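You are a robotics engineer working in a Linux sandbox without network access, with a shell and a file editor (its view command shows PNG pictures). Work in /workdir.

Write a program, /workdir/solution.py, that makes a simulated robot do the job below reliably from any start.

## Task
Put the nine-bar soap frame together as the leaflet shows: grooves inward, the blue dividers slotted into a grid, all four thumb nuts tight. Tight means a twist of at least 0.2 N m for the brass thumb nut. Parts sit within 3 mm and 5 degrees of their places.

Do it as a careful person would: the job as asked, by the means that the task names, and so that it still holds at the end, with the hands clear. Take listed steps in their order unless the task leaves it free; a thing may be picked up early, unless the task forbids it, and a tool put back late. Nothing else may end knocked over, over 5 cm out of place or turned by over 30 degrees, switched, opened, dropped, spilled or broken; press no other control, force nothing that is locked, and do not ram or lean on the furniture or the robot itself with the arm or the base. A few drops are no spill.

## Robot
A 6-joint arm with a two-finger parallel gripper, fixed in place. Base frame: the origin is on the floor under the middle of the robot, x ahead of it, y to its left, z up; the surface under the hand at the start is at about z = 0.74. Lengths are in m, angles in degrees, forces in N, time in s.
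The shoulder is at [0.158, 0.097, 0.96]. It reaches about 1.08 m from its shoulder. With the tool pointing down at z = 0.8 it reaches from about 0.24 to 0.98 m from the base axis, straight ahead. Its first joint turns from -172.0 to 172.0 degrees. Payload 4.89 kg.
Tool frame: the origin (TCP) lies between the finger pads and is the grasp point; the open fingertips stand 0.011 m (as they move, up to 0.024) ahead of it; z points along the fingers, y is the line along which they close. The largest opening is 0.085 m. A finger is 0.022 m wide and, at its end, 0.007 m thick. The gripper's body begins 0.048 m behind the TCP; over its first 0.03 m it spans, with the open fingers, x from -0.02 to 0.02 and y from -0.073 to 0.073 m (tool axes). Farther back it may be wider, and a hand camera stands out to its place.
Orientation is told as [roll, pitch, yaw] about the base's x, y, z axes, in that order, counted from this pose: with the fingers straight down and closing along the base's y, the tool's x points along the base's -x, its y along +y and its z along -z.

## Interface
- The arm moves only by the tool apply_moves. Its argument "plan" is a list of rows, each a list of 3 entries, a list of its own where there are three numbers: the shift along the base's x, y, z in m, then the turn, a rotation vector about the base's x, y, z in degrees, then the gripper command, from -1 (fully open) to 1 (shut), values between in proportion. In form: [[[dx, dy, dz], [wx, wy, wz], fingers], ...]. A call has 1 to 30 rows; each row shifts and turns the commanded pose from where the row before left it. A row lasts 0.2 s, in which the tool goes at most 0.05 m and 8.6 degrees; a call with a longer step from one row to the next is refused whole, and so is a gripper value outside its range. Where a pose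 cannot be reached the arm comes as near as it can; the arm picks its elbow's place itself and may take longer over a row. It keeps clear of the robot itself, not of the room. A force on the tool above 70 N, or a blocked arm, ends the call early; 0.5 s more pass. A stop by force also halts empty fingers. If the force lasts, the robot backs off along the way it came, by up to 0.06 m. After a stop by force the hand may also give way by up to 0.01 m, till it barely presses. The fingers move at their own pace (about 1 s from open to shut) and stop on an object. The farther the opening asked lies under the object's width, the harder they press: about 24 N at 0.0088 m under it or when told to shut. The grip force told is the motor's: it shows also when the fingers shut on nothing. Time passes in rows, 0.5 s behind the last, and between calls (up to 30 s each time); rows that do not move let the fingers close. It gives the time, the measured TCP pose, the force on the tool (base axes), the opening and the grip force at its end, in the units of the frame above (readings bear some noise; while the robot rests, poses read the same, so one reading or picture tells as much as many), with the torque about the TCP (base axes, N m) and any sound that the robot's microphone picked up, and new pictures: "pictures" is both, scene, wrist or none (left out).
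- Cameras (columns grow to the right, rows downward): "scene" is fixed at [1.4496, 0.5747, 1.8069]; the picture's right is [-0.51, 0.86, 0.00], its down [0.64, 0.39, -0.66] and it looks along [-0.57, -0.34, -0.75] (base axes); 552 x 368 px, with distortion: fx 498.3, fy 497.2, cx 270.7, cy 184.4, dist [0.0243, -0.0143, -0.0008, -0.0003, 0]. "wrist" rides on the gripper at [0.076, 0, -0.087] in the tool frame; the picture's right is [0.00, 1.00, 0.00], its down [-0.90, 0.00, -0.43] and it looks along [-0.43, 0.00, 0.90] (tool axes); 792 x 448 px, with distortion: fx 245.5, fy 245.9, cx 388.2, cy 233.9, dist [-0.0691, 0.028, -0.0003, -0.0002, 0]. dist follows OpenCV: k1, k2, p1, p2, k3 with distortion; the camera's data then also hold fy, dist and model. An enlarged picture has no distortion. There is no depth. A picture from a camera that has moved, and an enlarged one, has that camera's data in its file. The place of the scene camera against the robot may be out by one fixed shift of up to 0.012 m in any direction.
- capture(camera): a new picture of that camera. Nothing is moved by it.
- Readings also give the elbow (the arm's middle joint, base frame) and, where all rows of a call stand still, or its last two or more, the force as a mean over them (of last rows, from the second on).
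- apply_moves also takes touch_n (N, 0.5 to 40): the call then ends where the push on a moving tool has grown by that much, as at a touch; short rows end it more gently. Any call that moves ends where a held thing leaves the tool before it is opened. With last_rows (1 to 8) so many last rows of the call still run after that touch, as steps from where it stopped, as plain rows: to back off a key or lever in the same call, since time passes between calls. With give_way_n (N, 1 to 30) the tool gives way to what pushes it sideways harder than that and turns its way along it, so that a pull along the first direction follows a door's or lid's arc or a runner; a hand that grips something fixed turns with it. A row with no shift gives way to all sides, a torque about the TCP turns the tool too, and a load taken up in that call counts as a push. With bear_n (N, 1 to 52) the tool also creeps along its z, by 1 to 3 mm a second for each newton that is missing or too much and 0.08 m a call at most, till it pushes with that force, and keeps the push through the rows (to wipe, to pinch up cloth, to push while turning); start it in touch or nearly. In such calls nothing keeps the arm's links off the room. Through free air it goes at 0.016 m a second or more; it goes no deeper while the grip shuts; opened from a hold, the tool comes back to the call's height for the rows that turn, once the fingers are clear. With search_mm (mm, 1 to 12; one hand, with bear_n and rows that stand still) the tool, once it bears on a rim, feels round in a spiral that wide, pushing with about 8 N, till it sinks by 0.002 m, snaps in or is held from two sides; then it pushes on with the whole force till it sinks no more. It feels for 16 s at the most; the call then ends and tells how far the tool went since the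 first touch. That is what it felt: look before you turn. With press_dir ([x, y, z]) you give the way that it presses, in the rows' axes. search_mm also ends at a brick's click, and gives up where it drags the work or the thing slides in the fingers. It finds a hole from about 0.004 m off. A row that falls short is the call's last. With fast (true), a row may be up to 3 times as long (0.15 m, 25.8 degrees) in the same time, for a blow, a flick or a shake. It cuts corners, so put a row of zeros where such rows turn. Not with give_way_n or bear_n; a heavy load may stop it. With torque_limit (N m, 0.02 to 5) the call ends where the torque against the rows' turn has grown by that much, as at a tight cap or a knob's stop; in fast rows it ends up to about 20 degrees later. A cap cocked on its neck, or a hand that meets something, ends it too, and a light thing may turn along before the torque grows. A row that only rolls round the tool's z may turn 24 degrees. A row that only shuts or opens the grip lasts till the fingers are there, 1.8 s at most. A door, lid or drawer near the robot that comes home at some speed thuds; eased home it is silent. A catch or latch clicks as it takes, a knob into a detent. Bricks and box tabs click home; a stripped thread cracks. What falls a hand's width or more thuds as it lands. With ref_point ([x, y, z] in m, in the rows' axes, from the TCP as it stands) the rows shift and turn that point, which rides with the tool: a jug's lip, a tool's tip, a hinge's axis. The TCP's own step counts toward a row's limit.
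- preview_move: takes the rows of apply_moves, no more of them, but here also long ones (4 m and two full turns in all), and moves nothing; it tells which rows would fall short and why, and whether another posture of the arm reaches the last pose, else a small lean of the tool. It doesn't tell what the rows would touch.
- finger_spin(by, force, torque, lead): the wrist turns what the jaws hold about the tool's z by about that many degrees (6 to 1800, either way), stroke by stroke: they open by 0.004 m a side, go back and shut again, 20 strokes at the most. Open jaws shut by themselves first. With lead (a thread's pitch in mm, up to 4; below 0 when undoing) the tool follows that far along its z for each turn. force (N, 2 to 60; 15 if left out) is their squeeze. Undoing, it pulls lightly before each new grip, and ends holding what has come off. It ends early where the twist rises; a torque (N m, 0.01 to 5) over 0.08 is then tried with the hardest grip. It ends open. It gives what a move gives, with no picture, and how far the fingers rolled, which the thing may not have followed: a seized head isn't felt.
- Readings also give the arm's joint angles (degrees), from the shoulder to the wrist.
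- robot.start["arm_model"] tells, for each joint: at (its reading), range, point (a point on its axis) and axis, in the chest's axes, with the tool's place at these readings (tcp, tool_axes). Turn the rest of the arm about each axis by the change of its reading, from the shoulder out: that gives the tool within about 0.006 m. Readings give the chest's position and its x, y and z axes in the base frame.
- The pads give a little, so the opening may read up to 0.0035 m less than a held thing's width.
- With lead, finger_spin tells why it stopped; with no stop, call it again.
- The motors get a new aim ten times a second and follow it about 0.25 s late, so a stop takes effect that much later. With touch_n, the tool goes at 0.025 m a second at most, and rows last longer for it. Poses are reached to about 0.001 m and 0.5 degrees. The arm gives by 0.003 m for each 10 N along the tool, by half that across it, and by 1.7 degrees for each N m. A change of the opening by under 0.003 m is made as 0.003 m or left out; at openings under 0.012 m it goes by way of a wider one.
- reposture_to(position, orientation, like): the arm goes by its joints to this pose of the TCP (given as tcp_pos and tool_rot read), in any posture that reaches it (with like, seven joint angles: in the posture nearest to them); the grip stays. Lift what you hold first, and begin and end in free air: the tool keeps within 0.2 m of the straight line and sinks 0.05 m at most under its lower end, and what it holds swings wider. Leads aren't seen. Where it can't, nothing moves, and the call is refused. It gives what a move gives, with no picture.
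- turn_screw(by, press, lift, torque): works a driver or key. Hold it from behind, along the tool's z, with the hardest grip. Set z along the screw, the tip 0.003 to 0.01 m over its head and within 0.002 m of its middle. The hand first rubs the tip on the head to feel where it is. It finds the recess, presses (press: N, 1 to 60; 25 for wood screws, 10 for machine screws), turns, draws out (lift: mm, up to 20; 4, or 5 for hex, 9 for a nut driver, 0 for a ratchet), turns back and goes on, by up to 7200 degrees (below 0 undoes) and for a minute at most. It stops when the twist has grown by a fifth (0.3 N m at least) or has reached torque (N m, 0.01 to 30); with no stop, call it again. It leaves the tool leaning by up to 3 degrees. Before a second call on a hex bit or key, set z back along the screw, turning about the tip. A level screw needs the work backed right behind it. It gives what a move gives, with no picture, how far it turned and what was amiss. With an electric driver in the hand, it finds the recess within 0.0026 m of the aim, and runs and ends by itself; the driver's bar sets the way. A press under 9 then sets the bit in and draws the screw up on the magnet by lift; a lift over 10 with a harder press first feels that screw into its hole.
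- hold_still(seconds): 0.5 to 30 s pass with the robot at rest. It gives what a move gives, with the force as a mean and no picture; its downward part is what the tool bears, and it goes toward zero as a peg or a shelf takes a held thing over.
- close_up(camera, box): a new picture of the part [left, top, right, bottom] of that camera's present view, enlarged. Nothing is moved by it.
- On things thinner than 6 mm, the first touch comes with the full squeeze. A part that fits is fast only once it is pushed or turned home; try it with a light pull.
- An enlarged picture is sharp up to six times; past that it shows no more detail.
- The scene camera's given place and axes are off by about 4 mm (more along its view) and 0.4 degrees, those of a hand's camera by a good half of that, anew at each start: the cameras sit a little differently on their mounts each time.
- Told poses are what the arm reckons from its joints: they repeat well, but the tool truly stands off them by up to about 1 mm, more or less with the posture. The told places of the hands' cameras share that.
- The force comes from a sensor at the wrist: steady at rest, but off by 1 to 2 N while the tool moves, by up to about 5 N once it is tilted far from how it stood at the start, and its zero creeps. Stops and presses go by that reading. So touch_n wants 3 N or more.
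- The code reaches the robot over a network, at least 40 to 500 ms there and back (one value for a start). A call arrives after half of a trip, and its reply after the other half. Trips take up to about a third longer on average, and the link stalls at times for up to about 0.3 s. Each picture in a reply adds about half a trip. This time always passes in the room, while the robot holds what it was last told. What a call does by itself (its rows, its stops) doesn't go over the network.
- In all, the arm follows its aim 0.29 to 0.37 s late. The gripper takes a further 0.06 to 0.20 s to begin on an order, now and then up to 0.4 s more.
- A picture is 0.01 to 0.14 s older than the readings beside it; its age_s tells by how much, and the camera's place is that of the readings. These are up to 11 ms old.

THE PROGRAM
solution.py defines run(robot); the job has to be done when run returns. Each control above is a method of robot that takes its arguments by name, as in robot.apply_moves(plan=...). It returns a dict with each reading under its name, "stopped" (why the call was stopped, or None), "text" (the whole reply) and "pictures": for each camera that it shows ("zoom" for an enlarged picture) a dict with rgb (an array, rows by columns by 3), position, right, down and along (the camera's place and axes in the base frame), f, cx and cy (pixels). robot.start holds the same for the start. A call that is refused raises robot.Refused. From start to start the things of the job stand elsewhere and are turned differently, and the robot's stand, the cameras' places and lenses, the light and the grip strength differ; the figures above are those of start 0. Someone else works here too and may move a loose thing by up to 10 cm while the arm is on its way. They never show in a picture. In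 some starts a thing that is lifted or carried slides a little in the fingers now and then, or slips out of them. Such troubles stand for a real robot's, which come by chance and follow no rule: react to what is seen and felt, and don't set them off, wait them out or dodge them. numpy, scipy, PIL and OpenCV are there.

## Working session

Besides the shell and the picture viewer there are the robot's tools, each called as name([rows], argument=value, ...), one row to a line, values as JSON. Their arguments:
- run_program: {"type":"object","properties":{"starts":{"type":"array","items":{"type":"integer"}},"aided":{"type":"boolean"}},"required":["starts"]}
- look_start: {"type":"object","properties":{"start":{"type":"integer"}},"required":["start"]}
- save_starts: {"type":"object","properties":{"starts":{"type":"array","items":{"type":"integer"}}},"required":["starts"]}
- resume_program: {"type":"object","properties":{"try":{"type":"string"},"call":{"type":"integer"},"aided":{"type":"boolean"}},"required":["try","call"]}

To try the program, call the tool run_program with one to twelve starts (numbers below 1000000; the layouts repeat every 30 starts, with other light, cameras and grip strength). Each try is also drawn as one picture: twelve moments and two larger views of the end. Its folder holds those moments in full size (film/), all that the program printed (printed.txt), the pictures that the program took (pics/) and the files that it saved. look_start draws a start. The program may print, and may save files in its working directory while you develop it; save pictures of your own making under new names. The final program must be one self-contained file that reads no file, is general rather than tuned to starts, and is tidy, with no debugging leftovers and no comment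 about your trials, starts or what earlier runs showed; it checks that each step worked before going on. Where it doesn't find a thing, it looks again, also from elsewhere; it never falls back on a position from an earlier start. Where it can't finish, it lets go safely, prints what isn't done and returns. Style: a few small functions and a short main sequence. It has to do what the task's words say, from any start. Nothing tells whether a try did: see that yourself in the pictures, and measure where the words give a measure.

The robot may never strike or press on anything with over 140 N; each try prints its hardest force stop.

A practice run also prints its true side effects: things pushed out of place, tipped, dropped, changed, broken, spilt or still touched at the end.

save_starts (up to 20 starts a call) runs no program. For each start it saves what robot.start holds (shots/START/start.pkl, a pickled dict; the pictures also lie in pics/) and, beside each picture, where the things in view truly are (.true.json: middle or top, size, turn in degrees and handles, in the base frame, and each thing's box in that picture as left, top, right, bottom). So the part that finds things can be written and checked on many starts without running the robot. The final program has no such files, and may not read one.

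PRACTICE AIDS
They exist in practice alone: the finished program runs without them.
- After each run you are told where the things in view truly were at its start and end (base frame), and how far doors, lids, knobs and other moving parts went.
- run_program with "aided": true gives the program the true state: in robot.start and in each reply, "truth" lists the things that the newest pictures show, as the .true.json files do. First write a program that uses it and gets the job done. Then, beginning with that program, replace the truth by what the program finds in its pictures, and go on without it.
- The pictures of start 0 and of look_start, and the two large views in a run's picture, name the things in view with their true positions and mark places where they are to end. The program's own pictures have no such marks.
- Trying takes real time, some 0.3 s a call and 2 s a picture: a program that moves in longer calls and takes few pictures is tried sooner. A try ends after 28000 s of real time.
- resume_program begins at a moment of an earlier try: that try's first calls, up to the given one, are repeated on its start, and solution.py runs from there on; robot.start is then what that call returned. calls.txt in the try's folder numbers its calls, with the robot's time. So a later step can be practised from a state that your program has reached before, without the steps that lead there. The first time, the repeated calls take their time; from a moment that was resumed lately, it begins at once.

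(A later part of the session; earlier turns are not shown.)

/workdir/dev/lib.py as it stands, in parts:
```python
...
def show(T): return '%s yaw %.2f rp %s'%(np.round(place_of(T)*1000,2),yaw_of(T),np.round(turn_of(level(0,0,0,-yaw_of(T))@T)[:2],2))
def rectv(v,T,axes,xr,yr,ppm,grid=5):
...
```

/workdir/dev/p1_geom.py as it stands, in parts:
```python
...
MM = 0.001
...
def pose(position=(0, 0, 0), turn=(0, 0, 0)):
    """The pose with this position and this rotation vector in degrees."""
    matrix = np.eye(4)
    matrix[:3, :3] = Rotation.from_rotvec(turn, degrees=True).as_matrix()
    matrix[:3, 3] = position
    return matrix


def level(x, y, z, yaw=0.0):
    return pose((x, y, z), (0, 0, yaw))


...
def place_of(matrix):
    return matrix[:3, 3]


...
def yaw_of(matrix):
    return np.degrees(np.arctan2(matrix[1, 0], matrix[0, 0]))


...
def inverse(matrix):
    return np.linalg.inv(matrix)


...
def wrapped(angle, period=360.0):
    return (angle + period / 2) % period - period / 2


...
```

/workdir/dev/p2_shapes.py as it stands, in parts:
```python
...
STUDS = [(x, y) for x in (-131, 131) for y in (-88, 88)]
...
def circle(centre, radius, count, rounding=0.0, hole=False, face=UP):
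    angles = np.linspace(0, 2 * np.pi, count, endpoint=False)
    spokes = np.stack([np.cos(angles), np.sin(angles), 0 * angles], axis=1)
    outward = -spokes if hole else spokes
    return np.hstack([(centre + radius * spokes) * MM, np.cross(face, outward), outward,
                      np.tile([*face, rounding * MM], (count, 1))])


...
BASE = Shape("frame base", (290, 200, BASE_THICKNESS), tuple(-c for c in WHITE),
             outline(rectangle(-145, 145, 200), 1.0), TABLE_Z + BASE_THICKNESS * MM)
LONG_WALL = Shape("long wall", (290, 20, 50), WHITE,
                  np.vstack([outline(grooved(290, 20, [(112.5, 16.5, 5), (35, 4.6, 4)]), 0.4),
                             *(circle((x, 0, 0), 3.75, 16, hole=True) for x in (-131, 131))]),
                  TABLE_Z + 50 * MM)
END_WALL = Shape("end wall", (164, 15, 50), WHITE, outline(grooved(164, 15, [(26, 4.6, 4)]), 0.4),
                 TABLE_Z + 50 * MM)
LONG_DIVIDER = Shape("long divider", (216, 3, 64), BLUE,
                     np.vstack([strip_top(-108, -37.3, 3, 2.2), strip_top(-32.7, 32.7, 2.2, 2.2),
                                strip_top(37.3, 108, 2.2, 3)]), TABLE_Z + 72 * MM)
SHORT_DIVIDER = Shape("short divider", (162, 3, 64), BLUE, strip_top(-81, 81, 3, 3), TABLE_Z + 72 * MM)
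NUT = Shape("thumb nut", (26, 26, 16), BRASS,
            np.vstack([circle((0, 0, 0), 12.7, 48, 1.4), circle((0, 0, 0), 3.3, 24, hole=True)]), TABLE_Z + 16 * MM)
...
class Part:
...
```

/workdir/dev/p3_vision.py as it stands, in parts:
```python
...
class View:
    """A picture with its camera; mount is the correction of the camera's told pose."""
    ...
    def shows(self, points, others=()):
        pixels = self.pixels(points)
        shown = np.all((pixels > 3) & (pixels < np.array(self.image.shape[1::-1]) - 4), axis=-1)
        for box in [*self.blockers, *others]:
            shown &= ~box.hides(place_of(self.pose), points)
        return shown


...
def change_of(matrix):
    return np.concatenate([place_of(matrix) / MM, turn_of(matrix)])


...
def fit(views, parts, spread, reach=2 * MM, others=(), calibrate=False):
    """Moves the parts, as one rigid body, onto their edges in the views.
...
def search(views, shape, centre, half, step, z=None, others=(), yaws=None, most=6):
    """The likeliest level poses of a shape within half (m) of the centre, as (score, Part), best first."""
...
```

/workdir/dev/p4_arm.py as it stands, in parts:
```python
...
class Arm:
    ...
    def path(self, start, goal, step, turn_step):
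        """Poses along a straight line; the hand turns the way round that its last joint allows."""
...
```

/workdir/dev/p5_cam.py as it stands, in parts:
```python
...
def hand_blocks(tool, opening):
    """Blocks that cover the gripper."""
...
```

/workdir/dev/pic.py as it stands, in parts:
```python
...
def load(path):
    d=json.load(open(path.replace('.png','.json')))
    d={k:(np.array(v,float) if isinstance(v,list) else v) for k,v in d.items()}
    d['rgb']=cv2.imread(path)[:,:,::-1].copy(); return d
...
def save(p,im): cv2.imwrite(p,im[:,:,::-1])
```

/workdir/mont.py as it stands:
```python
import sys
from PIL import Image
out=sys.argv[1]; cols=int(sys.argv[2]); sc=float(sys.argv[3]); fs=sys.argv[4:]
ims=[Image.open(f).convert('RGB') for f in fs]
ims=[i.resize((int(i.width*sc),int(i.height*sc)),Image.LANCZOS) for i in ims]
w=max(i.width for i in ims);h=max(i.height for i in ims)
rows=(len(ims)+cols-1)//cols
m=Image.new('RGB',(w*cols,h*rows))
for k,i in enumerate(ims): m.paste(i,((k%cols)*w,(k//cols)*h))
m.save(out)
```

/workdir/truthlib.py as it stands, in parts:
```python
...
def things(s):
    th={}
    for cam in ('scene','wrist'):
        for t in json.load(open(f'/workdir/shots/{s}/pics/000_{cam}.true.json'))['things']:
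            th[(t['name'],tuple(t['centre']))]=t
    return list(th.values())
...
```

```bash
cd /workdir && python3 mont.py pics/m.png 2 1 $(ls runs/008_start0/pics/*zoom.png) runs/008_start0/pics/000_scene.png && cat dev/t1.py dev/t2.py dev/t3.py dev/t4.py; head -c 1500 summ.txt; nproc
```

```text
from pic import *
P='/workdir/runs/007_start0/pics/%03d_zoom.png'
U,V=ax(93); O=[.903,.129,.79]
a=rect(load(P%5),O,U,V,(-150,-100),(-14,14),16); b=rect(load(P%9),O,U,V,(100,150),(-14,14),16)
c=rect(load(P%7),O,U,V,(-50,50),(-14,14),16)
U,V=ax(11); d=rect(load(P%48),[.422,-.074,.79],U,V,(-100,100),(-14,14),8,10)
U,V=ax(11); e=rect(load(P%49),[.422,-.074,.79],U,V,(0,50),(-14,14),16)
f=rect(load(P%30),[.743,.214,.756],[1,0,0],[0,1,0],(-25,25),(-14,14),16)
save('/workdir/pics/m.png',np.vstack([np.hstack([a,b]),c,d,np.hstack([e,f])]))
from lib import *
P='/workdir/runs/005_start0/pics/%03d_%s.png'
P7='/workdir/runs/007_start0/pics/%03d_zoom.png'
vs=[View(load(P%a)) for a in [(13,'zoom'),(15,'zoom'),(18,'zoom'),(24,'zoom')]]+[View(load(P7%i)) for i in (14,16,19,24,12)]
b=Part(BASE,level(.694,.068,.756,177))
s=fit(vs,[b],[5,5,.0001,.0001,.0001,2],reach=6*MM,calibrate=True)
s=fit(vs,[b],[5,5,.0001,.0001,.0001,2],reach=2*MM,calibrate=True)
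M=vs[0].mount; np.save('mount0.npy',M); np.save('base0.npy',b.pose)
print(s,show(b.pose),change_of(M))
for v in vs:
    c=Part(BASE,b.pose.copy()); s=fit([v],[c],[5,5,5,.001,.001,2]); m,w,*_=edge_equations(v,c,(),.5*MM)
    print('   ',round(s,2),change_of(inverse(b.pose)@c.pose),np.sqrt(np.sum(m*m*w)/w.sum()),np.sum(m*w)/w.sum())
for i in (7,12):
    v=View(load(P7%i),M); c=Part(LONG_WALL,level(.903,.129,.79,93)); s=fit([v],[c],[5,5,2,.01,.1,1],reach=4*MM); print('  ',i,s,show(c.pose))
V=lambda i:View(load(P7%i),M)
L=Part(LONG_DIVIDER,level(.485,.083,.812,-94)); print(fit([V(37),V(39),V(36)],[L],[3,3,1,.01,.1,1],reach=3*MM),show(L.pose))
S=Part(SHORT_DIVIDER,level(.384,.091,.812,-94)); print(fit([V(44),View(load(P%(31,'zoom')),M)],[S],[3,3,1,.01,.1,1],reach=3*MM),show(S.pose))
a=rectv(V(39),L.pose@pose((0,.0015,0)),([1,0,0],[0,0,-1]),(-115,115),(-8,70),7,10)
b2=rectv(V(44),S.pose@pose((0,-.0015,0)),([1,0,0],[0,0,-1]),(-115,115),(-8,70),7,10)
c=rectv(V(37),L.pose,([1,0,0],[0,1,0]),(-115,115),(-10,10),7,10)
N=Part(NUT,level(.743,.214,.756)); print(fit([V(30)],[N],[3,3,3,.01,.01,.01],reach=3*MM),show(N.pose))
d=rectv(V(32),N.pose,([0,1,0],[0,0,-1]),(-25,25),(-15,25),10)
e=rectv(V(26),b.pose@pose((-.131,-.088,0)),([0,1,0],[0,0,-1]),(-15,15),(-70,10),5)
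f=rectv(V(37),b.pose@pose((.145,0,0)),([0,1,0],[0,0,-1]),(-110,-14),(-10,30),10)
save('/workdir/pics/m.png',np.vstack([a,b2,c,np.hstack([d,e,f])]))
from lib import *
np.set_printoptions(precision=2,suppress=True,linewidth=200)
P='/workdir/runs/005_start0/pics/%03d_%s.png'
P7='/workdir/runs/007_start0/pics/%03d_zoom.png'
M=np.load('mount0.npy');B=np.load('base0.npy')
for off in (0,-.5,.5):
  print('off',off)
  for grp in ([(12,'wrist'),(13,'zoom'),(15,'zoom')],[(17,'wrist'),(18,'zoom')],[(23,'wrist'),(24,'zoom')]):
    for a in grp:
        v=View(load(P%a),M); v.centre=v.centre+off
        c=Part(BASE,B.copy()); s=fit([v],[c],[5,5,5,.001,.001,2]); print('   ',a,change_of(inverse(B)@c.pose),place_of(v.told)*1000)
print(open('/workdir/runs/005_start0/pics/013_zoom.json').read())
print(open('/workdir/runs/005_start0/pics/015_zoom.json').read())
print(open('/workdir/runs/005_start0/pics/012_wrist.json').read())
import sys; sys.path.insert(0,'..')
from lib import *; from truthlib import *
import time
for s in range(30):
    st=start(s); v=View(st['pictures']['scene']); t=time.time()
    c=v.pose[:3,3]+v.pose[:3,2]*(TABLE_Z-v.pose[2,3])/v.pose[2,2]
    f=search([v],BASE,np.array([.3,0]),.9,6*MM,most=3)
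    T=[t for t in things(s) if t['name']=='frame base'][0]
    print(s,np.round(c[:2]-T['centre'][:2],2),' | '.join('%.2f %s %.0f'%(sc,np.round((place_of(p.pose)[:2]-T['centre'][:2])*1000),wrapped(yaw_of(p.pose)-T['yaw'],180)) for sc,p in f),round(time.time()-t,1))
== start 0 [0.4578, -0.2142, 1.0078] [-0.1, 0.1, 0.0] cam [1.4496 0.5747 1.8069] sh [0.06, 0.0, 0.0] [-0.0001, 0.0001, 0.9601]
   brass thumb nut        [0.446, 0.251, 0.748] [0.026, 0.026, 0.016] 159.0 0
   brass thumb nut        [0.509, 0.245, 0.748] [0.026, 0.026, 0.016] 71.0 0
   brass thumb nut        [0.576, 0.263, 0.748] [0.026, 0.026, 0.016] 24.0 0
   brass thumb nut        [0.743, 0.214, 0.748] [0.026, 0.026, 0.016] -160.0 0
   divider holder         [0.434, 0.087, 0.752] [0.132, 0.14, 0.024] 176.0 0
   end wall               [0.422, -0.074, 0.765] [0.164, 0.015, 0.05] 11.0 0
   end wall               [0.893, -0.103, 0.765] [0.164, 0.015, 0.05] 176.0 0
   frame base             [0.694, 0.068, 0.779] [0.29, 0.2, 0.078] 177.0 0
   leaflet                [0.652, -0.242, 0.873] [0.42, 0.193, 0.265] -179.0 0
   long divider strip     [0.451, 0.086, 0.78] [0.216, 0.003, 0.064] -94.0 0
   long divider strip     [0.485, 0.083, 0.78] [0.216, 0.003, 0.064] -94.0 0
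   long wall              [0.903, 0.129, 0.765] [0.29, 0.02, 0.05] 93.0 0
   long wall              [1.004, 0.155, 0.765] [0.29, 0.02, 0.05] 68.0 0
   short divider strip    [0.384, 0.091, 0.78] [0.162, 0.003, 0.064] -94.0 2
   short divider strip    [0.418, 0.088, 0.78] [0.162, 0.003, 0.064] -94.0 2
== start 1 [0.5507, 0.1032, 1.0633] [-0.1, 0.0, 0.0] cam [1.4501 0.2031 1.4532] sh [0.06, 0.0, 0.0] [0.0002, 0.0001, 0.9599]
   brass thumb nut        [0.562, 0.212, 0.748] [0.026, 0.026, 0.016] 3.0 0
   brass thumb nut 2
```

View /workdir/pics/m.png

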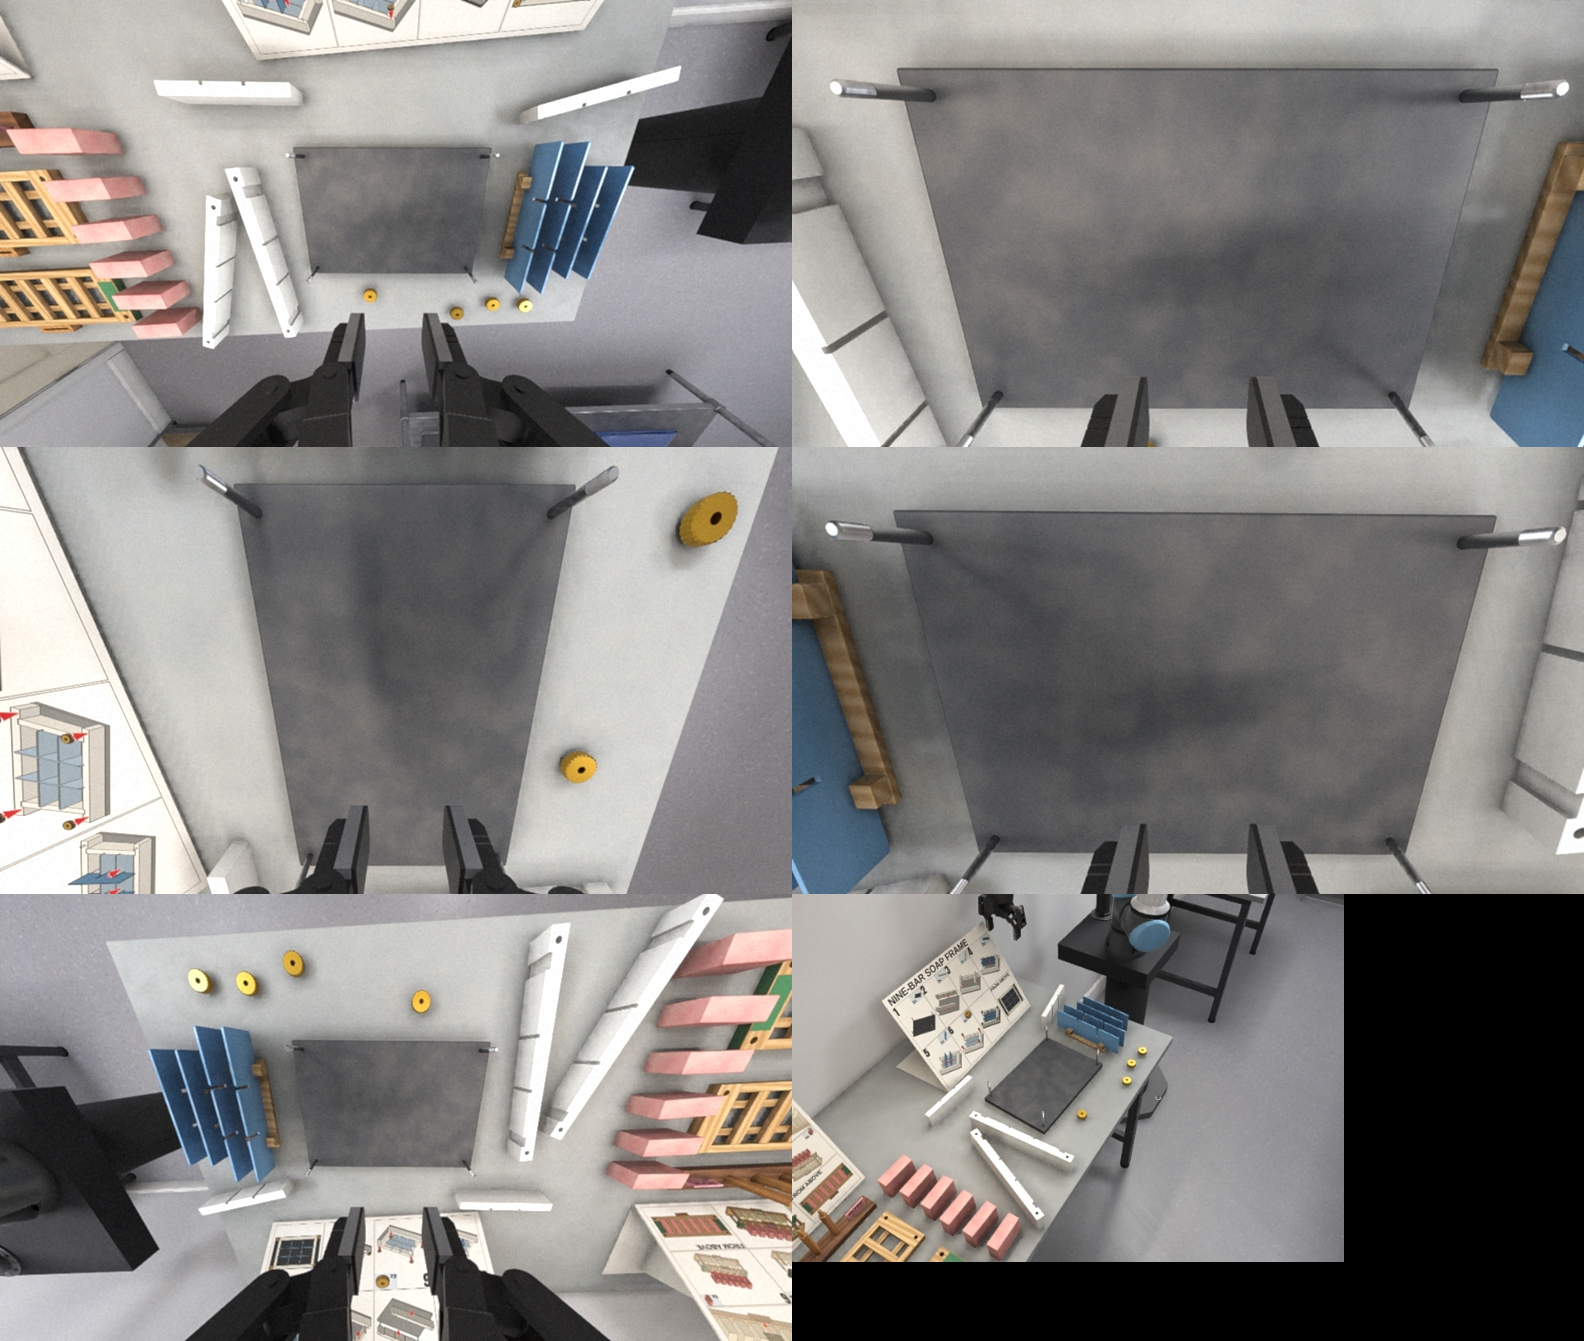

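```bash
cd /workdir/dev && cat > t5.py <<'EOF'
import sys,glob,time,pickle; sys.path.insert(0,'..')
from lib import *; from truthlib import *
from multiprocessing import Pool
SEAT=np.eye(4); SEAT[:3,:3]=Rotation.from_matrix(np.array([[0,1,0],[-.9,0,-.43],[-.43,0,.9]]).T).as_matrix(); SEAT[:3,3]=(.076,0,-.087)
NAMES={'long wall':LONG_WALL,'end wall':END_WALL,'long divider strip':LONG_DIVIDER,'short divider strip':SHORT_DIVIDER,'brass thumb nut':NUT}
def views(s):
    vs=[View(load(f)) for f in sorted(glob.glob(f'../runs/008_start{s}/pics/*zoom.png'))]
    for v in vs: v.blockers=hand_blocks(v.told@inverse(SEAT),.03)
    return vs
def job(s):
    out=[]; vs=views(s); th=things(s); T=[t for t in th if t['name']=='frame base'][0]
    t0=time.time()
    f=search([vs[0]],BASE,np.array(T['centre'])+(.02,-.02,0),.06,3*MM,yaws=T['yaw']+np.arange(-10,10,1.))
    b=f[0][1]; out.append('start %d search %.2f %s'%(s,f[0][0],show(b.pose)))
    fit([vs[0]],[b],[5,5,1e-3,1e-3,1e-3,2],reach=4*MM)
    sc=fit(vs,[b],[5,5,1e-3,1e-3,1e-3,2],reach=8*MM,calibrate=True)
    sc=fit(vs,[b],[5,5,1e-3,1e-3,1e-3,2],reach=2*MM,calibrate=True)
    out.append(' cal %.2f %s mount %s truth %s %.1fs'%(sc,show(b.pose),change_of(vs[0].mount),(T['centre'],T['yaw']),time.time()-t0))
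    res=[]
    for v in vs:
        c=Part(BASE,b.pose.copy()); sc=fit([v],[c],[5,5,5,.001,.001,2]); res.append(change_of(inverse(b.pose)@c.pose)[[0,1,2,5]])
    out.append('  '+' '.join(str(r) for r in res))
    pickle.dump((vs[0].mount,b.pose),open(f'/tmp/cal{s}.pkl','wb'))
    return '\n'.join(out)
if __name__=='__main__':
    for o in Pool(2).map(job,range(10)): print(o)
EOF
python3 t5.py
```

```text
start 0 search 0.72 [690.  69. 756.] yaw 177.00 rp [0. 0.]
 cal 0.91 [692.95  69.67 756.  ] yaw 176.74 rp [-0. -0.] mount [-1.62 -3.58 -0.36 -0.29 -0.03  0.05] truth ([0.694, 0.068, 0.779], 177.0) 0.4s
  [ 0.11 -0.02  1.15 -0.01] [0.11 0.04 0.21 0.  ] [-0.05  0.02 -0.18 -0.  ] [ 0.02  0.03 -0.12 -0.  ] [-0.18 -0.27  0.13  0.01]
start 1 search 0.58 [784.  24. 756.] yaw -179.00 rp [0. 0.]
 cal 0.84 [785.51  23.42 756.  ] yaw -179.65 rp [-0. -0.] mount [ 0.18 -0.69 -3.59 -0.07 -0.07 -0.13] truth ([0.785, 0.023, 0.779], -179.0) 0.4s
  [0.15 0.4  1.24 0.06] [ 0.1  -0.05  0.07 -0.02] [-0.02  0.04  0.08  0.  ] [-0.05 -0.04 -0.17  0.01] [ 0.13  0.11  1.03 -0.01]
start 2 search 0.63 [724.  40. 756.] yaw 180.00 rp [0. 0.]
 cal 0.85 [729.21  41.86 756.  ] yaw -179.81 rp [-0.  0.] mount [-0.89 -0.35 -3.51 -0.09  0.02  0.03] truth ([0.728, 0.042, 0.779], 180.0) 0.4s
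  [0.29 0.24 1.41 0.01] [-0.01  0.    0.07  0.01] [ 0.   -0.06 -0.02 -0.01] [ 0.02  0.01 -0.2  -0.01] [-0.14  0.01  0.7  -0.01]
start 3 search 0.58 [739.  48. 756.] yaw 180.00 rp [0. 0.]
 cal 0.86 [739.03  48.37 756.  ] yaw 179.99 rp [-0. -0.] mount [ 1.29 -0.67  2.49 -0.22 -0.15  0.07] truth ([0.74, 0.047, 0.779], 180.0) 0.3s
  [-0.08 -0.24  1.19  0.01] [ 0.09  0.04  0.07 -0.01] [ 0.01  0.04  0.04 -0.  ] [-0.05  0.05 -0.21  0.01] [-0.08 -0.52  1.07  0.01]
start 4 search 0.71 [789.  48. 756.] yaw 180.00 rp [0. 0.]
 cal 0.96 [790.76  47.72 756.  ] yaw 179.94 rp [-0.  0.] mount [-1.48  0.97 -5.53  0.02  0.03  0.11] truth ([0.79, 0.047, 0.779], 180.0) 0.4s
  [0.18 0.03 1.43 0.02] [ 0.06  0.04  0.16 -0.01] [-0.11  0.02 -0.15  0.02] [ 0.01  0.02 -0.21  0.  ] [ 0.09 -0.35  0.8   0.  ]
start 5 search 0.68 [ 758. -101.  756.] yaw 178.00 rp [0. 0.]
 cal 0.95 [756.47 -99.92 756.  ] yaw 178.57 rp [ 0. -0.] mount [ 1.   -0.72 -0.89 -0.04  0.02 -0.17] truth ([0.756, -0.099, 0.779], 179.0) 0.4s
  [0.18 0.34 1.23 0.  ] [ 0.05  0.01  0.03 -0.01] [-0.2  -0.03 -0.37 -0.01] [ 0.12 -0.03  0.08  0.  ] [-0.13 -0.06  0.75  0.03]
start 6 search 0.72 [797.   1. 756.] yaw -175.00 rp [0. 0.]
 cal 0.98 [795.97   2.56 756.  ] yaw -175.29 rp [0. 0.] mount [ 1.41 -0.35 -6.19 -0.22 -0.06 -0.06] truth ([0.795, 0.003, 0.779], -175.0) 0.4s
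  [ 0.11  0.06  0.67 -0.09] [-0.03 -0.05  0.   -0.01] [ 0.16  0.09 -0.05 -0.03] [-0.12  0.03 -0.13  0.02] [ 0.16 -0.15  0.52  0.05]
start 7 search 0.75 [816.  51. 756.] yaw -169.00 rp [0. 0.]
 cal 0.98 [815.97  54.23 756.  ] yaw -168.96 rp [ 0. -0.] mount [ 0.22  2.12 -0.55 -0.03 -0.14 -0.16] truth ([0.817, 0.056, 0.779], -169.0) 0.4s
  [ 0.07  0.36  0.91 -0.01] [-0.02 -0.04 -0.05  0.01] [ 0.03 -0.   -0.08 -0.02] [ 0.01 -0.03 -0.03  0.01] [-0.06  0.16  0.47  0.01]
start 8 search 0.66 [ 703. -114.  756.] yaw -179.00 rp [0. 0.]
 cal 0.93 [ 705.83 -113.84  756.  ] yaw -179.49 rp [0. 0.] mount [-0.91 -1.81 -0.27 -0.11 -0.06 -0.01] truth ([0.707, -0.115, 0.779], -180.0) 0.3s
  [ 0.43  0.33  1.16 -0.02] [-0.12 -0.08 -0.22  0.  ] [ 0.25  0.03 -0.17 -0.02] [-0.07 -0.    0.07  0.01] [0.13 0.04 0.77 0.01]
start 9 search 0.64 [ 845. -106.  756.] yaw -180.00 rp [0. 0.]
 cal 0.88 [ 851.   -106.56  756.  ] yaw -179.90 rp [-0. -0.] mount [-0.22 -1.66  0.84 -0.04 -0.32 -0.15] truth ([0.852, -0.107, 0.779], -180.0) 0.3s
  [ 0.16  0.06  0.79 -0.02] [ 0.02  0.02 -0.01 -0.01] [-0.22 -0.01 -0.03 -0.02] [ 0.06 -0.01 -0.01  0.01] [-0.1  -0.02  0.62  0.01]
```

```bash
cd /workdir/dev && cat > t6.py <<'EOF'
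from t5 import *
def job(s):
    out=[f'== {s}']; vs=views(s); th=things(s); M,B=pickle.load(open(f'/tmp/cal{s}.pkl','rb'))
    for v in vs: v.mount=M
    hv=[vs[0],vs[4]]
    for name,shape in NAMES.items():
        t0=time.time(); tr=[t for t in th if t['name']==name]
        f=search(hv,shape,place_of(B),.45,2*MM,most=len(tr)+2)
        line=[]
        for sc,p in f:
            best=None
            for flip in ((0,180) if 'wall' in name else (0,)):
                q=Part(shape,p.pose@level(0,0,0,flip)); m=fit(hv,[q],[4,4,1e-3,1e-3,1e-3,2],reach=4*MM)
                if best is None or m>best[0]: best=(m,q,best[0] if best else 0)
                else: best=(best[0],best[1],m)
            m,q,m2=best
            t=min(tr,key=lambda t:np.linalg.norm(np.array(t['centre'][:2])-place_of(q.pose)[:2]))
            d=(place_of(q.pose)[:2]-t['centre'][:2])/MM
            line.append('%.2f/%.2f(%.2f) %s'%(sc,m,m2,'OK %.0f,%.0f y%.0f'%(*d,wrapped(yaw_of(q.pose)-t['yaw'],360 if 'wall' in name else 180) if shape is not NUT else 0) if np.linalg.norm(d)<8 else 'x%d'%np.linalg.norm(d)))
        out.append(' %-14s %.1fs '%(shape.name,time.time()-t0)+' | '.join(line))
    return '\n'.join(out)
if __name__=='__main__':
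    for o in Pool(2).map(job,range(10)): print(o)
EOF
python3 t6.py
```

```text
== 0
 long wall      5.8s 0.74/0.98(0.77) OK -1,1 y-0 | 0.73/0.87(0.65) OK -0,1 y-0 | 0.37/0.34(0.31) x236 | 0.34/0.30(0.22) x571
 end wall       3.1s 0.81/0.99(0.81) OK -0,3 y-0 | 0.77/0.97(0.81) OK -2,1 y0 | 0.51/0.32(0.30) x172 | 0.48/0.30(0.27) x293
 long divider   4.3s 0.67/0.95(0.00) OK -1,2 y-0 | 0.62/0.94(0.00) OK -1,2 y-0 | 0.47/0.68(0.00) x34 | 0.42/0.68(0.00) x68
 short divider  2.7s 0.62/0.96(0.00) OK 1,6 y-0 | 0.61/0.93(0.00) x35 | 0.59/0.93(0.00) x69 | 0.59/0.95(0.00) OK 0,-1 y-0
 thumb nut      0.6s 0.86/1.00(0.00) OK -1,0 y0 | 0.85/0.94(0.00) OK -1,1 y0 | 0.83/0.91(0.00) OK -1,1 y0 | 0.74/0.90(0.00) OK -1,2 y0 | 0.46/0.60(0.00) x355 | 0.38/0.36(0.00) x217
== 1
 long wall      5.1s 0.82/0.99(0.77) OK -1,-0 y0 | 0.82/1.00(0.79) OK 0,-0 y-0 | 0.38/0.33(0.32) x459 | 0.37/0.26(0.21) x215
 end wall       3.1s 0.82/1.00(0.81) OK -0,1 y-1 | 0.82/1.00(0.78) OK -1,-0 y-0 | 0.64/0.36(0.32) x134 | 0.62/0.48(0.44) x235
 long divider   4.0s 0.69/0.97(0.00) OK -0,1 y0 | 0.65/0.95(0.00) OK -0,1 y0 | 0.47/0.67(0.00) x35 | 0.43/0.69(0.00) x70
 short divider  2.8s 0.71/0.96(0.00) OK 1,-2 y0 | 0.66/0.93(0.00) OK 1,1 y0 | 0.65/0.95(0.00) x72 | 0.65/0.97(0.00) x43
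 thumb nut      0.7s 0.87/0.94(0.00) OK 1,-0 y0 | 0.86/1.00(0.00) OK 0,-1 y0 | 0.84/1.00(0.00) OK -1,-1 y0 | 0.83/0.94(0.00) OK 0,1 y0 | 0.38/1.00(0.00) x525 | 0.36/0.46(0.00) x192
== 2
 long wall      6.2s 0.83/1.00(0.78) OK 1,1 y-0 | 0.83/1.00(0.79) OK 1,1 y1 | 0.38/0.38(0.32) x343 | 0.34/0.37(0.33) x194
 end wall       3.1s 0.83/1.00(0.79) OK 3,-1 y1 | 0.82/1.00(0.81) OK 2,2 y0 | 0.64/0.34(0.32) x89 | 0.64/0.42(0.39) x159
 long divider   4.5s 0.71/0.96(0.00) OK 1,-1 y1 | 0.68/0.95(0.00) OK 1,-1 y1 | 0.47/0.65(0.00) x41 | 0.46/0.67(0.00) x69
 short divider  2.8s 0.66/0.96(0.00) OK 3,-2 y1 | 0.66/0.95(0.00) x42 | 0.64/0.94(0.00) OK 3,1 y1 | 0.62/0.94(0.00) x72
 thumb nut      0.6s 0.86/0.99(0.00) OK -0,0 y0 | 0.86/1.00(0.00) OK 0,-1 y0 | 0.85/0.96(0.00) OK 0,-1 y0 | 0.85/0.96(0.00) OK 2,1 y0 | 0.56/1.00(0.00) x237 | 0.35/0.42(0.00) x189
== 3
 long wall      5.5s 0.83/1.00(0.79) OK -1,2 y-1 | 0.72/1.00(0.77) OK -1,1 y-0 | 0.37/0.24(0.20) x369 | 0.34/0.24(0.15) x604
 end wall       3.1s 0.82/1.00(0.80) OK -1,2 y-0 | 0.74/1.00(0.83) OK -1,2 y0 | 0.63/0.40(0.36) x279 | 0.61/0.35(0.32) x395
 long divider   4.1s 0.71/0.97(0.00) OK -1,1 y0 | 0.69/0.96(0.00) OK -1,2 y0 | 0.47/0.70(0.00) x38 | 0.45/0.69(0.00) x67
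 short divider  2.8s 0.68/0.96(0.00) OK -0,-1 y0 | 0.68/0.94(0.00) OK 0,-1 y0 | 0.65/0.94(0.00) x41 | 0.60/0.94(0.00) x68
 thumb nut      0.6s 0.87/0.93(0.00) OK -1,2 y0 | 0.86/0.99(0.00) OK -1,1 y0 | 0.86/1.00(0.00) OK -1,2 y0 | 0.85/0.99(0.00) OK -1,1 y0 | 0.38/0.47(0.00) x213 | 0.36/0.44(0.00) x127
== 4
 long wall      5.7s 0.83/1.00(0.80) OK 0,0 y-0 | 0.83/1.00(0.79) OK 1,1 y-0 | 0.36/0.11(0.11) x442 | 0.35/0.33(0.27) x217
 end wall       3.3s 0.81/1.00(0.82) OK 1,1 y-0 | 0.74/1.00(0.81) OK 0,2 y0 | 0.64/0.34(0.32) x184 | 0.60/0.48(0.47) x232
 long divider   4.7s 0.68/0.95(0.00) OK 1,2 y0 | 0.68/0.95(0.00) OK 1,1 y0 | 0.48/0.67(0.00) x31 | 0.43/0.67(0.00) x64
 short divider  3.3s 0.67/0.97(0.00) OK 1,-2 y0 | 0.65/0.94(0.00) x41 | 0.63/0.96(0.00) x71 | 0.61/0.96(0.00) OK 2,0 y0
 thumb nut      0.7s 0.89/1.00(0.00) OK 1,1 y0 | 0.89/1.00(0.00) OK 1,1 y0 | 0.86/1.00(0.00) OK 1,0 y0 | 0.85/1.00(0.00) OK 1,-0 y0 | 0.32/0.63(0.00) x473 | 0.31/0.44(0.00) x321
== 5
 long wall      6.1s 0.83/1.00(0.81) OK -0,-1 y-1 | 0.82/1.00(0.78) OK -1,-2 y-0 | 0.40/0.39(0.30) x71 | 0.35/0.24(0.22) x418
 end wall       3.5s 0.74/1.00(0.83) OK -1,-1 y-0 | 0.74/1.00(0.82) OK -0,-0 y-0 | 0.66/0.35(0.34) x59 | 0.63/0.48(0.47) x106
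 long divider   4.9s 0.64/0.98(0.00) OK 0,0 y-0 | 0.61/0.95(0.00) OK -0,0 y-0 | 0.47/0.77(0.00) x71 | 0.45/0.67(0.00) x31
 short divider  3.2s 0.67/0.97(0.00) OK 1,2 y-0 | 0.63/0.96(0.00) OK 1,2 y-0 | 0.62/0.96(0.00) x72 | 0.61/0.95(0.00) x41
 thumb nut      0.8s 0.88/1.00(0.00) OK 1,-0 y0 | 0.86/1.00(0.00) OK -0,-1 y0 | 0.84/0.99(0.00) OK 1,-1 y0 | 0.83/0.98(0.00) OK 1,-1 y0 | 0.33/0.28(0.00) x89 | 0.32/0.47(0.00) x243
== 6
 long wall      5.7s 0.81/0.99(0.78) OK 1,-1 y0 | 0.81/0.99(0.76) OK 1,-1 y-0 | 0.36/0.33(0.24) x342 | 0.33/0.37(0.26) x229
 end wall       3.3s 0.75/1.00(0.83) OK 1,0 y-0 | 0.74/1.00(0.81) OK 1,1 y-0 | 0.64/0.33(0.32) x195 | 0.64/0.33(0.31) x259
 long divider   4.7s 0.64/0.89(0.00) OK 2,0 y1 | 0.62/0.93(0.00) OK 1,0 y1 | 0.44/0.61(0.00) x38 | 0.41/0.61(0.00) x67
 short divider  3.2s 0.73/0.87(0.00) OK 2,3 y1 | 0.65/0.89(0.00) x35 | 0.65/0.92(0.00) x72 | 0.65/0.86(0.00) OK 3,1 y1
 thumb nut      0.7s 0.85/0.87(0.00) OK 2,0 y0 | 0.84/0.95(0.00) OK 1,-2 y0 | 0.84/0.97(0.00) OK 1,-1 y0 | 0.84/0.93(0.00) OK 2,-0 y0 | 0.33/0.40(0.00) x189 | 0.32/0.38(0.00) x325
== 7
 long wall      6.1s 0.52/0.76(0.57) OK -1,-1 y0 | 0.46/0.99(0.78) OK -1,-0 y1 | 0.33/0.25(0.22) x342 | 0.30/0.31(0.21) x166
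 end wall       3.4s 0.71/0.97(0.79) OK -0,-1 y1 | 0.66/1.00(0.82) OK -0,-1 y0 | 0.46/0.47(0.44) x227 | 0.41/0.29(0.27) x158
 long divider   4.8s 0.61/0.97(0.00) OK -1,-3 y0 | 0.60/0.90(0.00) OK -1,-2 y0 | 0.43/0.65(0.00) x40 | 0.36/0.58(0.00) x67
 short divider  3.3s 0.63/0.93(0.00) x41 | 0.61/0.94(0.00) OK 0,-4 y0 | 0.61/0.92(0.00) x68 | 0.49/0.83(0.00) OK 1,-2 y0
 thumb nut      0.8s 0.86/0.97(0.00) OK -1,-2 y0 | 0.76/0.95(0.00) OK -1,-2 y0 | 0.65/0.94(0.00) OK -2,-2 y0 | 0.52/0.79(0.00) OK -3,-3 y0 | 0.37/0.31(0.00) x99 | 0.30/0.29(0.00) x210
== 8
 long wall      6.4s 0.81/1.00(0.78) OK -1,1 y0 | 0.80/1.00(0.78) OK -1,1 y0 | 0.41/0.28(0.25) x302 | 0.40/0.34(0.28) x273
 end wall       3.5s 0.82/1.00(0.80) OK -1,2 y-0 | 0.80/1.00(0.83) OK -1,1 y-0 | 0.61/0.35(0.34) x218 | 0.60/0.35(0.33) x157
 long divider   4.8s 0.69/0.97(0.00) OK -1,1 y0 | 0.64/0.96(0.00) OK -1,1 y0 | 0.46/0.69(0.00) x32 | 0.44/0.65(0.00) x71
 short divider  3.3s 0.74/0.96(0.00) OK 1,3 y0 | 0.66/0.94(0.00) x32 | 0.66/0.93(0.00) x66 | 0.60/0.88(0.00) x13
 thumb nut      0.8s 0.88/0.96(0.00) OK -1,0 y0 | 0.86/0.98(0.00) OK -1,-0 y0 | 0.84/0.97(0.00) OK -0,0 y0 | 0.74/0.91(0.00) OK -1,1 y0 | 0.32/0.48(0.00) x157 | 0.29/0.39(0.00) x128
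== 9
 long wall      6.4s 0.79/1.00(0.78) OK -1,1 y-0 | 0.66/0.99(0.77) OK -1,1 y-0 | 0.36/0.34(0.34) x56 | 0.35/0.06(0.06) x165
 end wall       3.6s 0.64/0.98(0.79) OK -0,1 y-0 | 0.63/0.99(0.79) OK -1,1 y-0 | 0.58/0.47(0.46) x214 | 0.56/0.33(0.32) x302
 long divider   4.9s 0.71/0.96(0.00) OK -1,1 y-0 | 0.70/0.95(0.00) OK -1,1 y-0 | 0.48/0.65(0.00) x43 | 0.43/0.66(0.00) x70
 short divider  3.3s 0.67/0.93(0.00) OK 1,1 y-0 | 0.66/0.97(0.00) OK 1,-2 y-0 | 0.64/0.95(0.00) x44 | 0.61/0.94(0.00) x69
 thumb nut      0.8s 0.88/0.97(0.00) OK -1,1 y0 | 0.87/0.97(0.00) OK -1,0 y0 | 0.85/0.98(0.00) OK -1,0 y0 | 0.69/0.83(0.00) OK -2,1 y0 | 0.34/0.36(0.00) x211 | 0.29/0.10(0.00) x288
```

```bash
cd /workdir && python3 mont.py pics/m.png 2 1 $(ls runs/008_start7/pics/*zoom.png | sed -n '1p;5p') $(ls runs/008_start1/pics/*zoom.png | sed -n '1p;5p') $(ls runs/008_start9/pics/*zoom.png | sed -n '1p;5p')
```

```text
(no output)
```

View /workdir/pics/m.png

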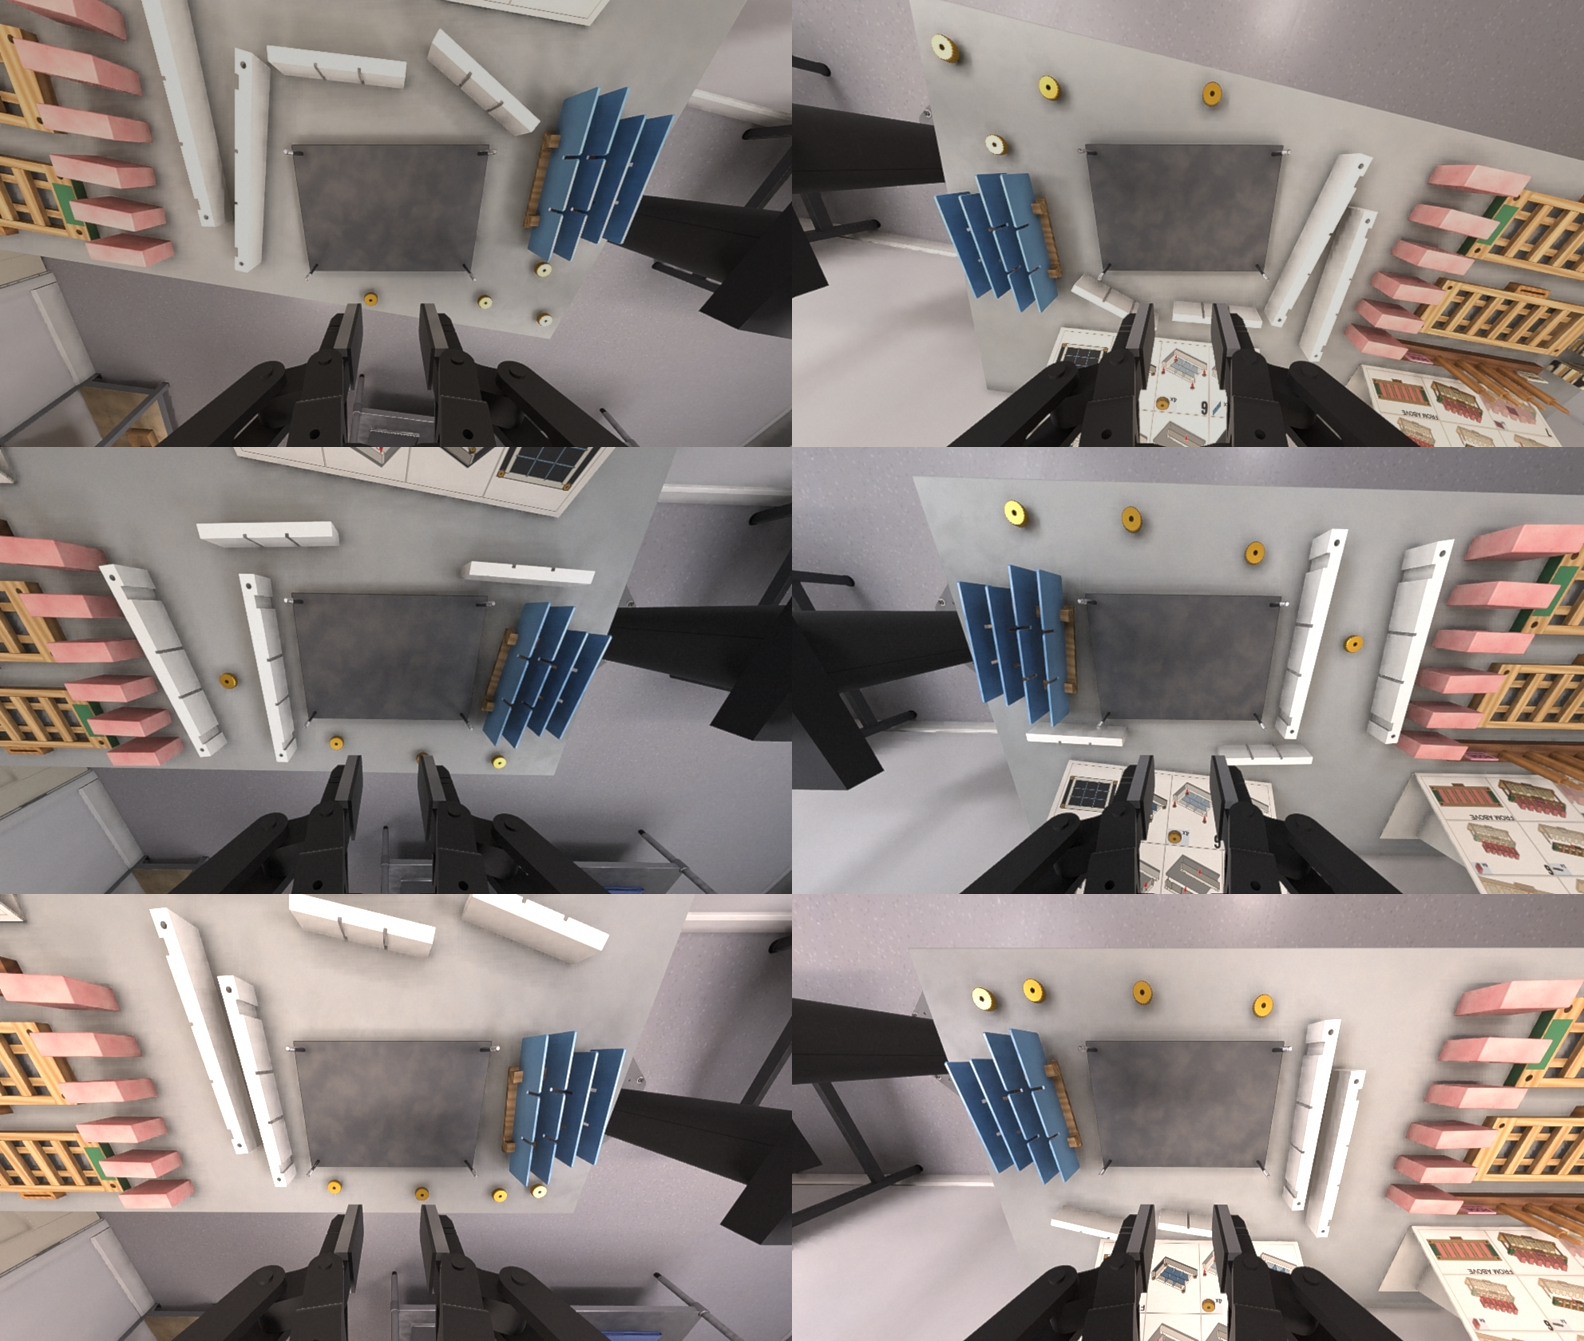

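```bash
cd /workdir/dev
cat > t7.py <<'EOF'
from t5 import *
rows=[]
for s in (0,3,6):
    vs=views(s); M,B=pickle.load(open(f'/tmp/cal{s}.pkl','rb')); ims=[]
    for v in vs[1:4]:
        v.mount=M
        for x,y in STUDS:
            T=B@pose((x*MM,y*MM,.062))
            if v.shows(place_of(T)[None])[0]:
                im=rectv(v,T,([1,0,0],[0,1,0]),(-8,8),(-8,8),14,50); cv2.circle(im,(112,112),28,(0,255,0),1); ims.append(im)
    rows.append(np.hstack((ims+[ims[0]*0]*7)[:7]))
save('/workdir/pics/a.png',np.vstack(rows))
EOF
python3 t7.py; cd ..; python3 mont.py pics/b.png 3 1 shots/{10,16,17,18,19,21}/pics/000_scene.png; grep -E "== start|leaflet|frame base|holder" summ.txt | awk '{$1=$1};1' | cut -c1-75 | sed -n '1,200p' | grep -A3 -E "start (9|10|16|17|18|19|21|28) "
```

```text
== start 9 [0.4828, -0.3694, 1.0667] [0.0, 0.0, 0.0] cam [-0.0481 0.5524 1.
divider holder [0.597, -0.11, 0.752] [0.132, 0.14, 0.024] -173.0 0
frame base [0.852, -0.107, 0.779] [0.29, 0.2, 0.078] -180.0 0
== start 10 [0.4571, 0.376, 1.0017] [-0.1, -0.1, 0.1] cam [ 0.7422 -0.286 1
frame base [0.653, 0.29, 0.779] [0.29, 0.2, 0.078] 134.0 0
== start 11 [0.5198, 0.2148, 1.0236] [0.0, 0.0, 0.0] cam [1.3643 0.3689 1.4
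divider holder [0.471, -0.08, 0.752] [0.132, 0.14, 0.024] -175.0 0
--
== start 16 [0.4362, -0.2384, 1.0378] [0.0, 0.0, 0.0] cam [-0.1684 -0.6377 
frame base [0.501, -0.441, 0.779] [0.29, 0.2, 0.078] -138.0 0
== start 17 [0.343, 0.45, 1.0898] [0.0, 0.0, 0.0] cam [ 0.7436 -0.2376 1.51
frame base [0.586, 0.35, 0.779] [0.29, 0.2, 0.078] -46.0 0
== start 18 [-0.0571, 0.5649, 1.0669] [0.1, -0.1, -0.1] cam [0.9637 0.0617 
frame base [0.419, 0.606, 0.779] [0.29, 0.2, 0.078] -6.0 0
== start 19 [0.4654, -0.0952, 1.0657] [-0.1, 0.0, 0.0] cam [ 0.9176 -0.2556
frame base [0.646, 0.278, 0.779] [0.29, 0.2, 0.078] -45.0 0
== start 20 [0.4881, 0.2454, 1.0107] [0.0, 0.0, 0.0] cam [1.3508 0.3354 1.4
divider holder [0.479, -0.06, 0.752] [0.132, 0.14, 0.024] -178.0 0
--
== start 21 [0.4704, -0.3277, 1.0839] [0.0, 0.0, 0.0] cam [-0.2783 -0.7628 
frame base [0.417, -0.572, 0.779] [0.29, 0.2, 0.078] -144.0 0
== start 22 [0.5235, 0.0253, 0.993] [0.1, 0.1, 0.0] cam [1.2988 0.2409 1.51
divider holder [0.46, -0.031, 0.752] [0.132, 0.14, 0.024] -179.0 0
--
== start 28 [0.3818, 0.3551, 1.0392] [0.0, -0.1, 0.0] cam [ 0.71 -0.432 1.3
frame base [0.582, 0.216, 0.779] [0.29, 0.2, 0.078] -47.0 0
== start 29 [0.572, -0.2952, 1.0804] [0.0, 0.0, 0.0] cam [0.294 0.2713 1.61
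divider holder [0.468, -0.079, 0.752] [0.132, 0.14, 0.024] -179.0 0
```

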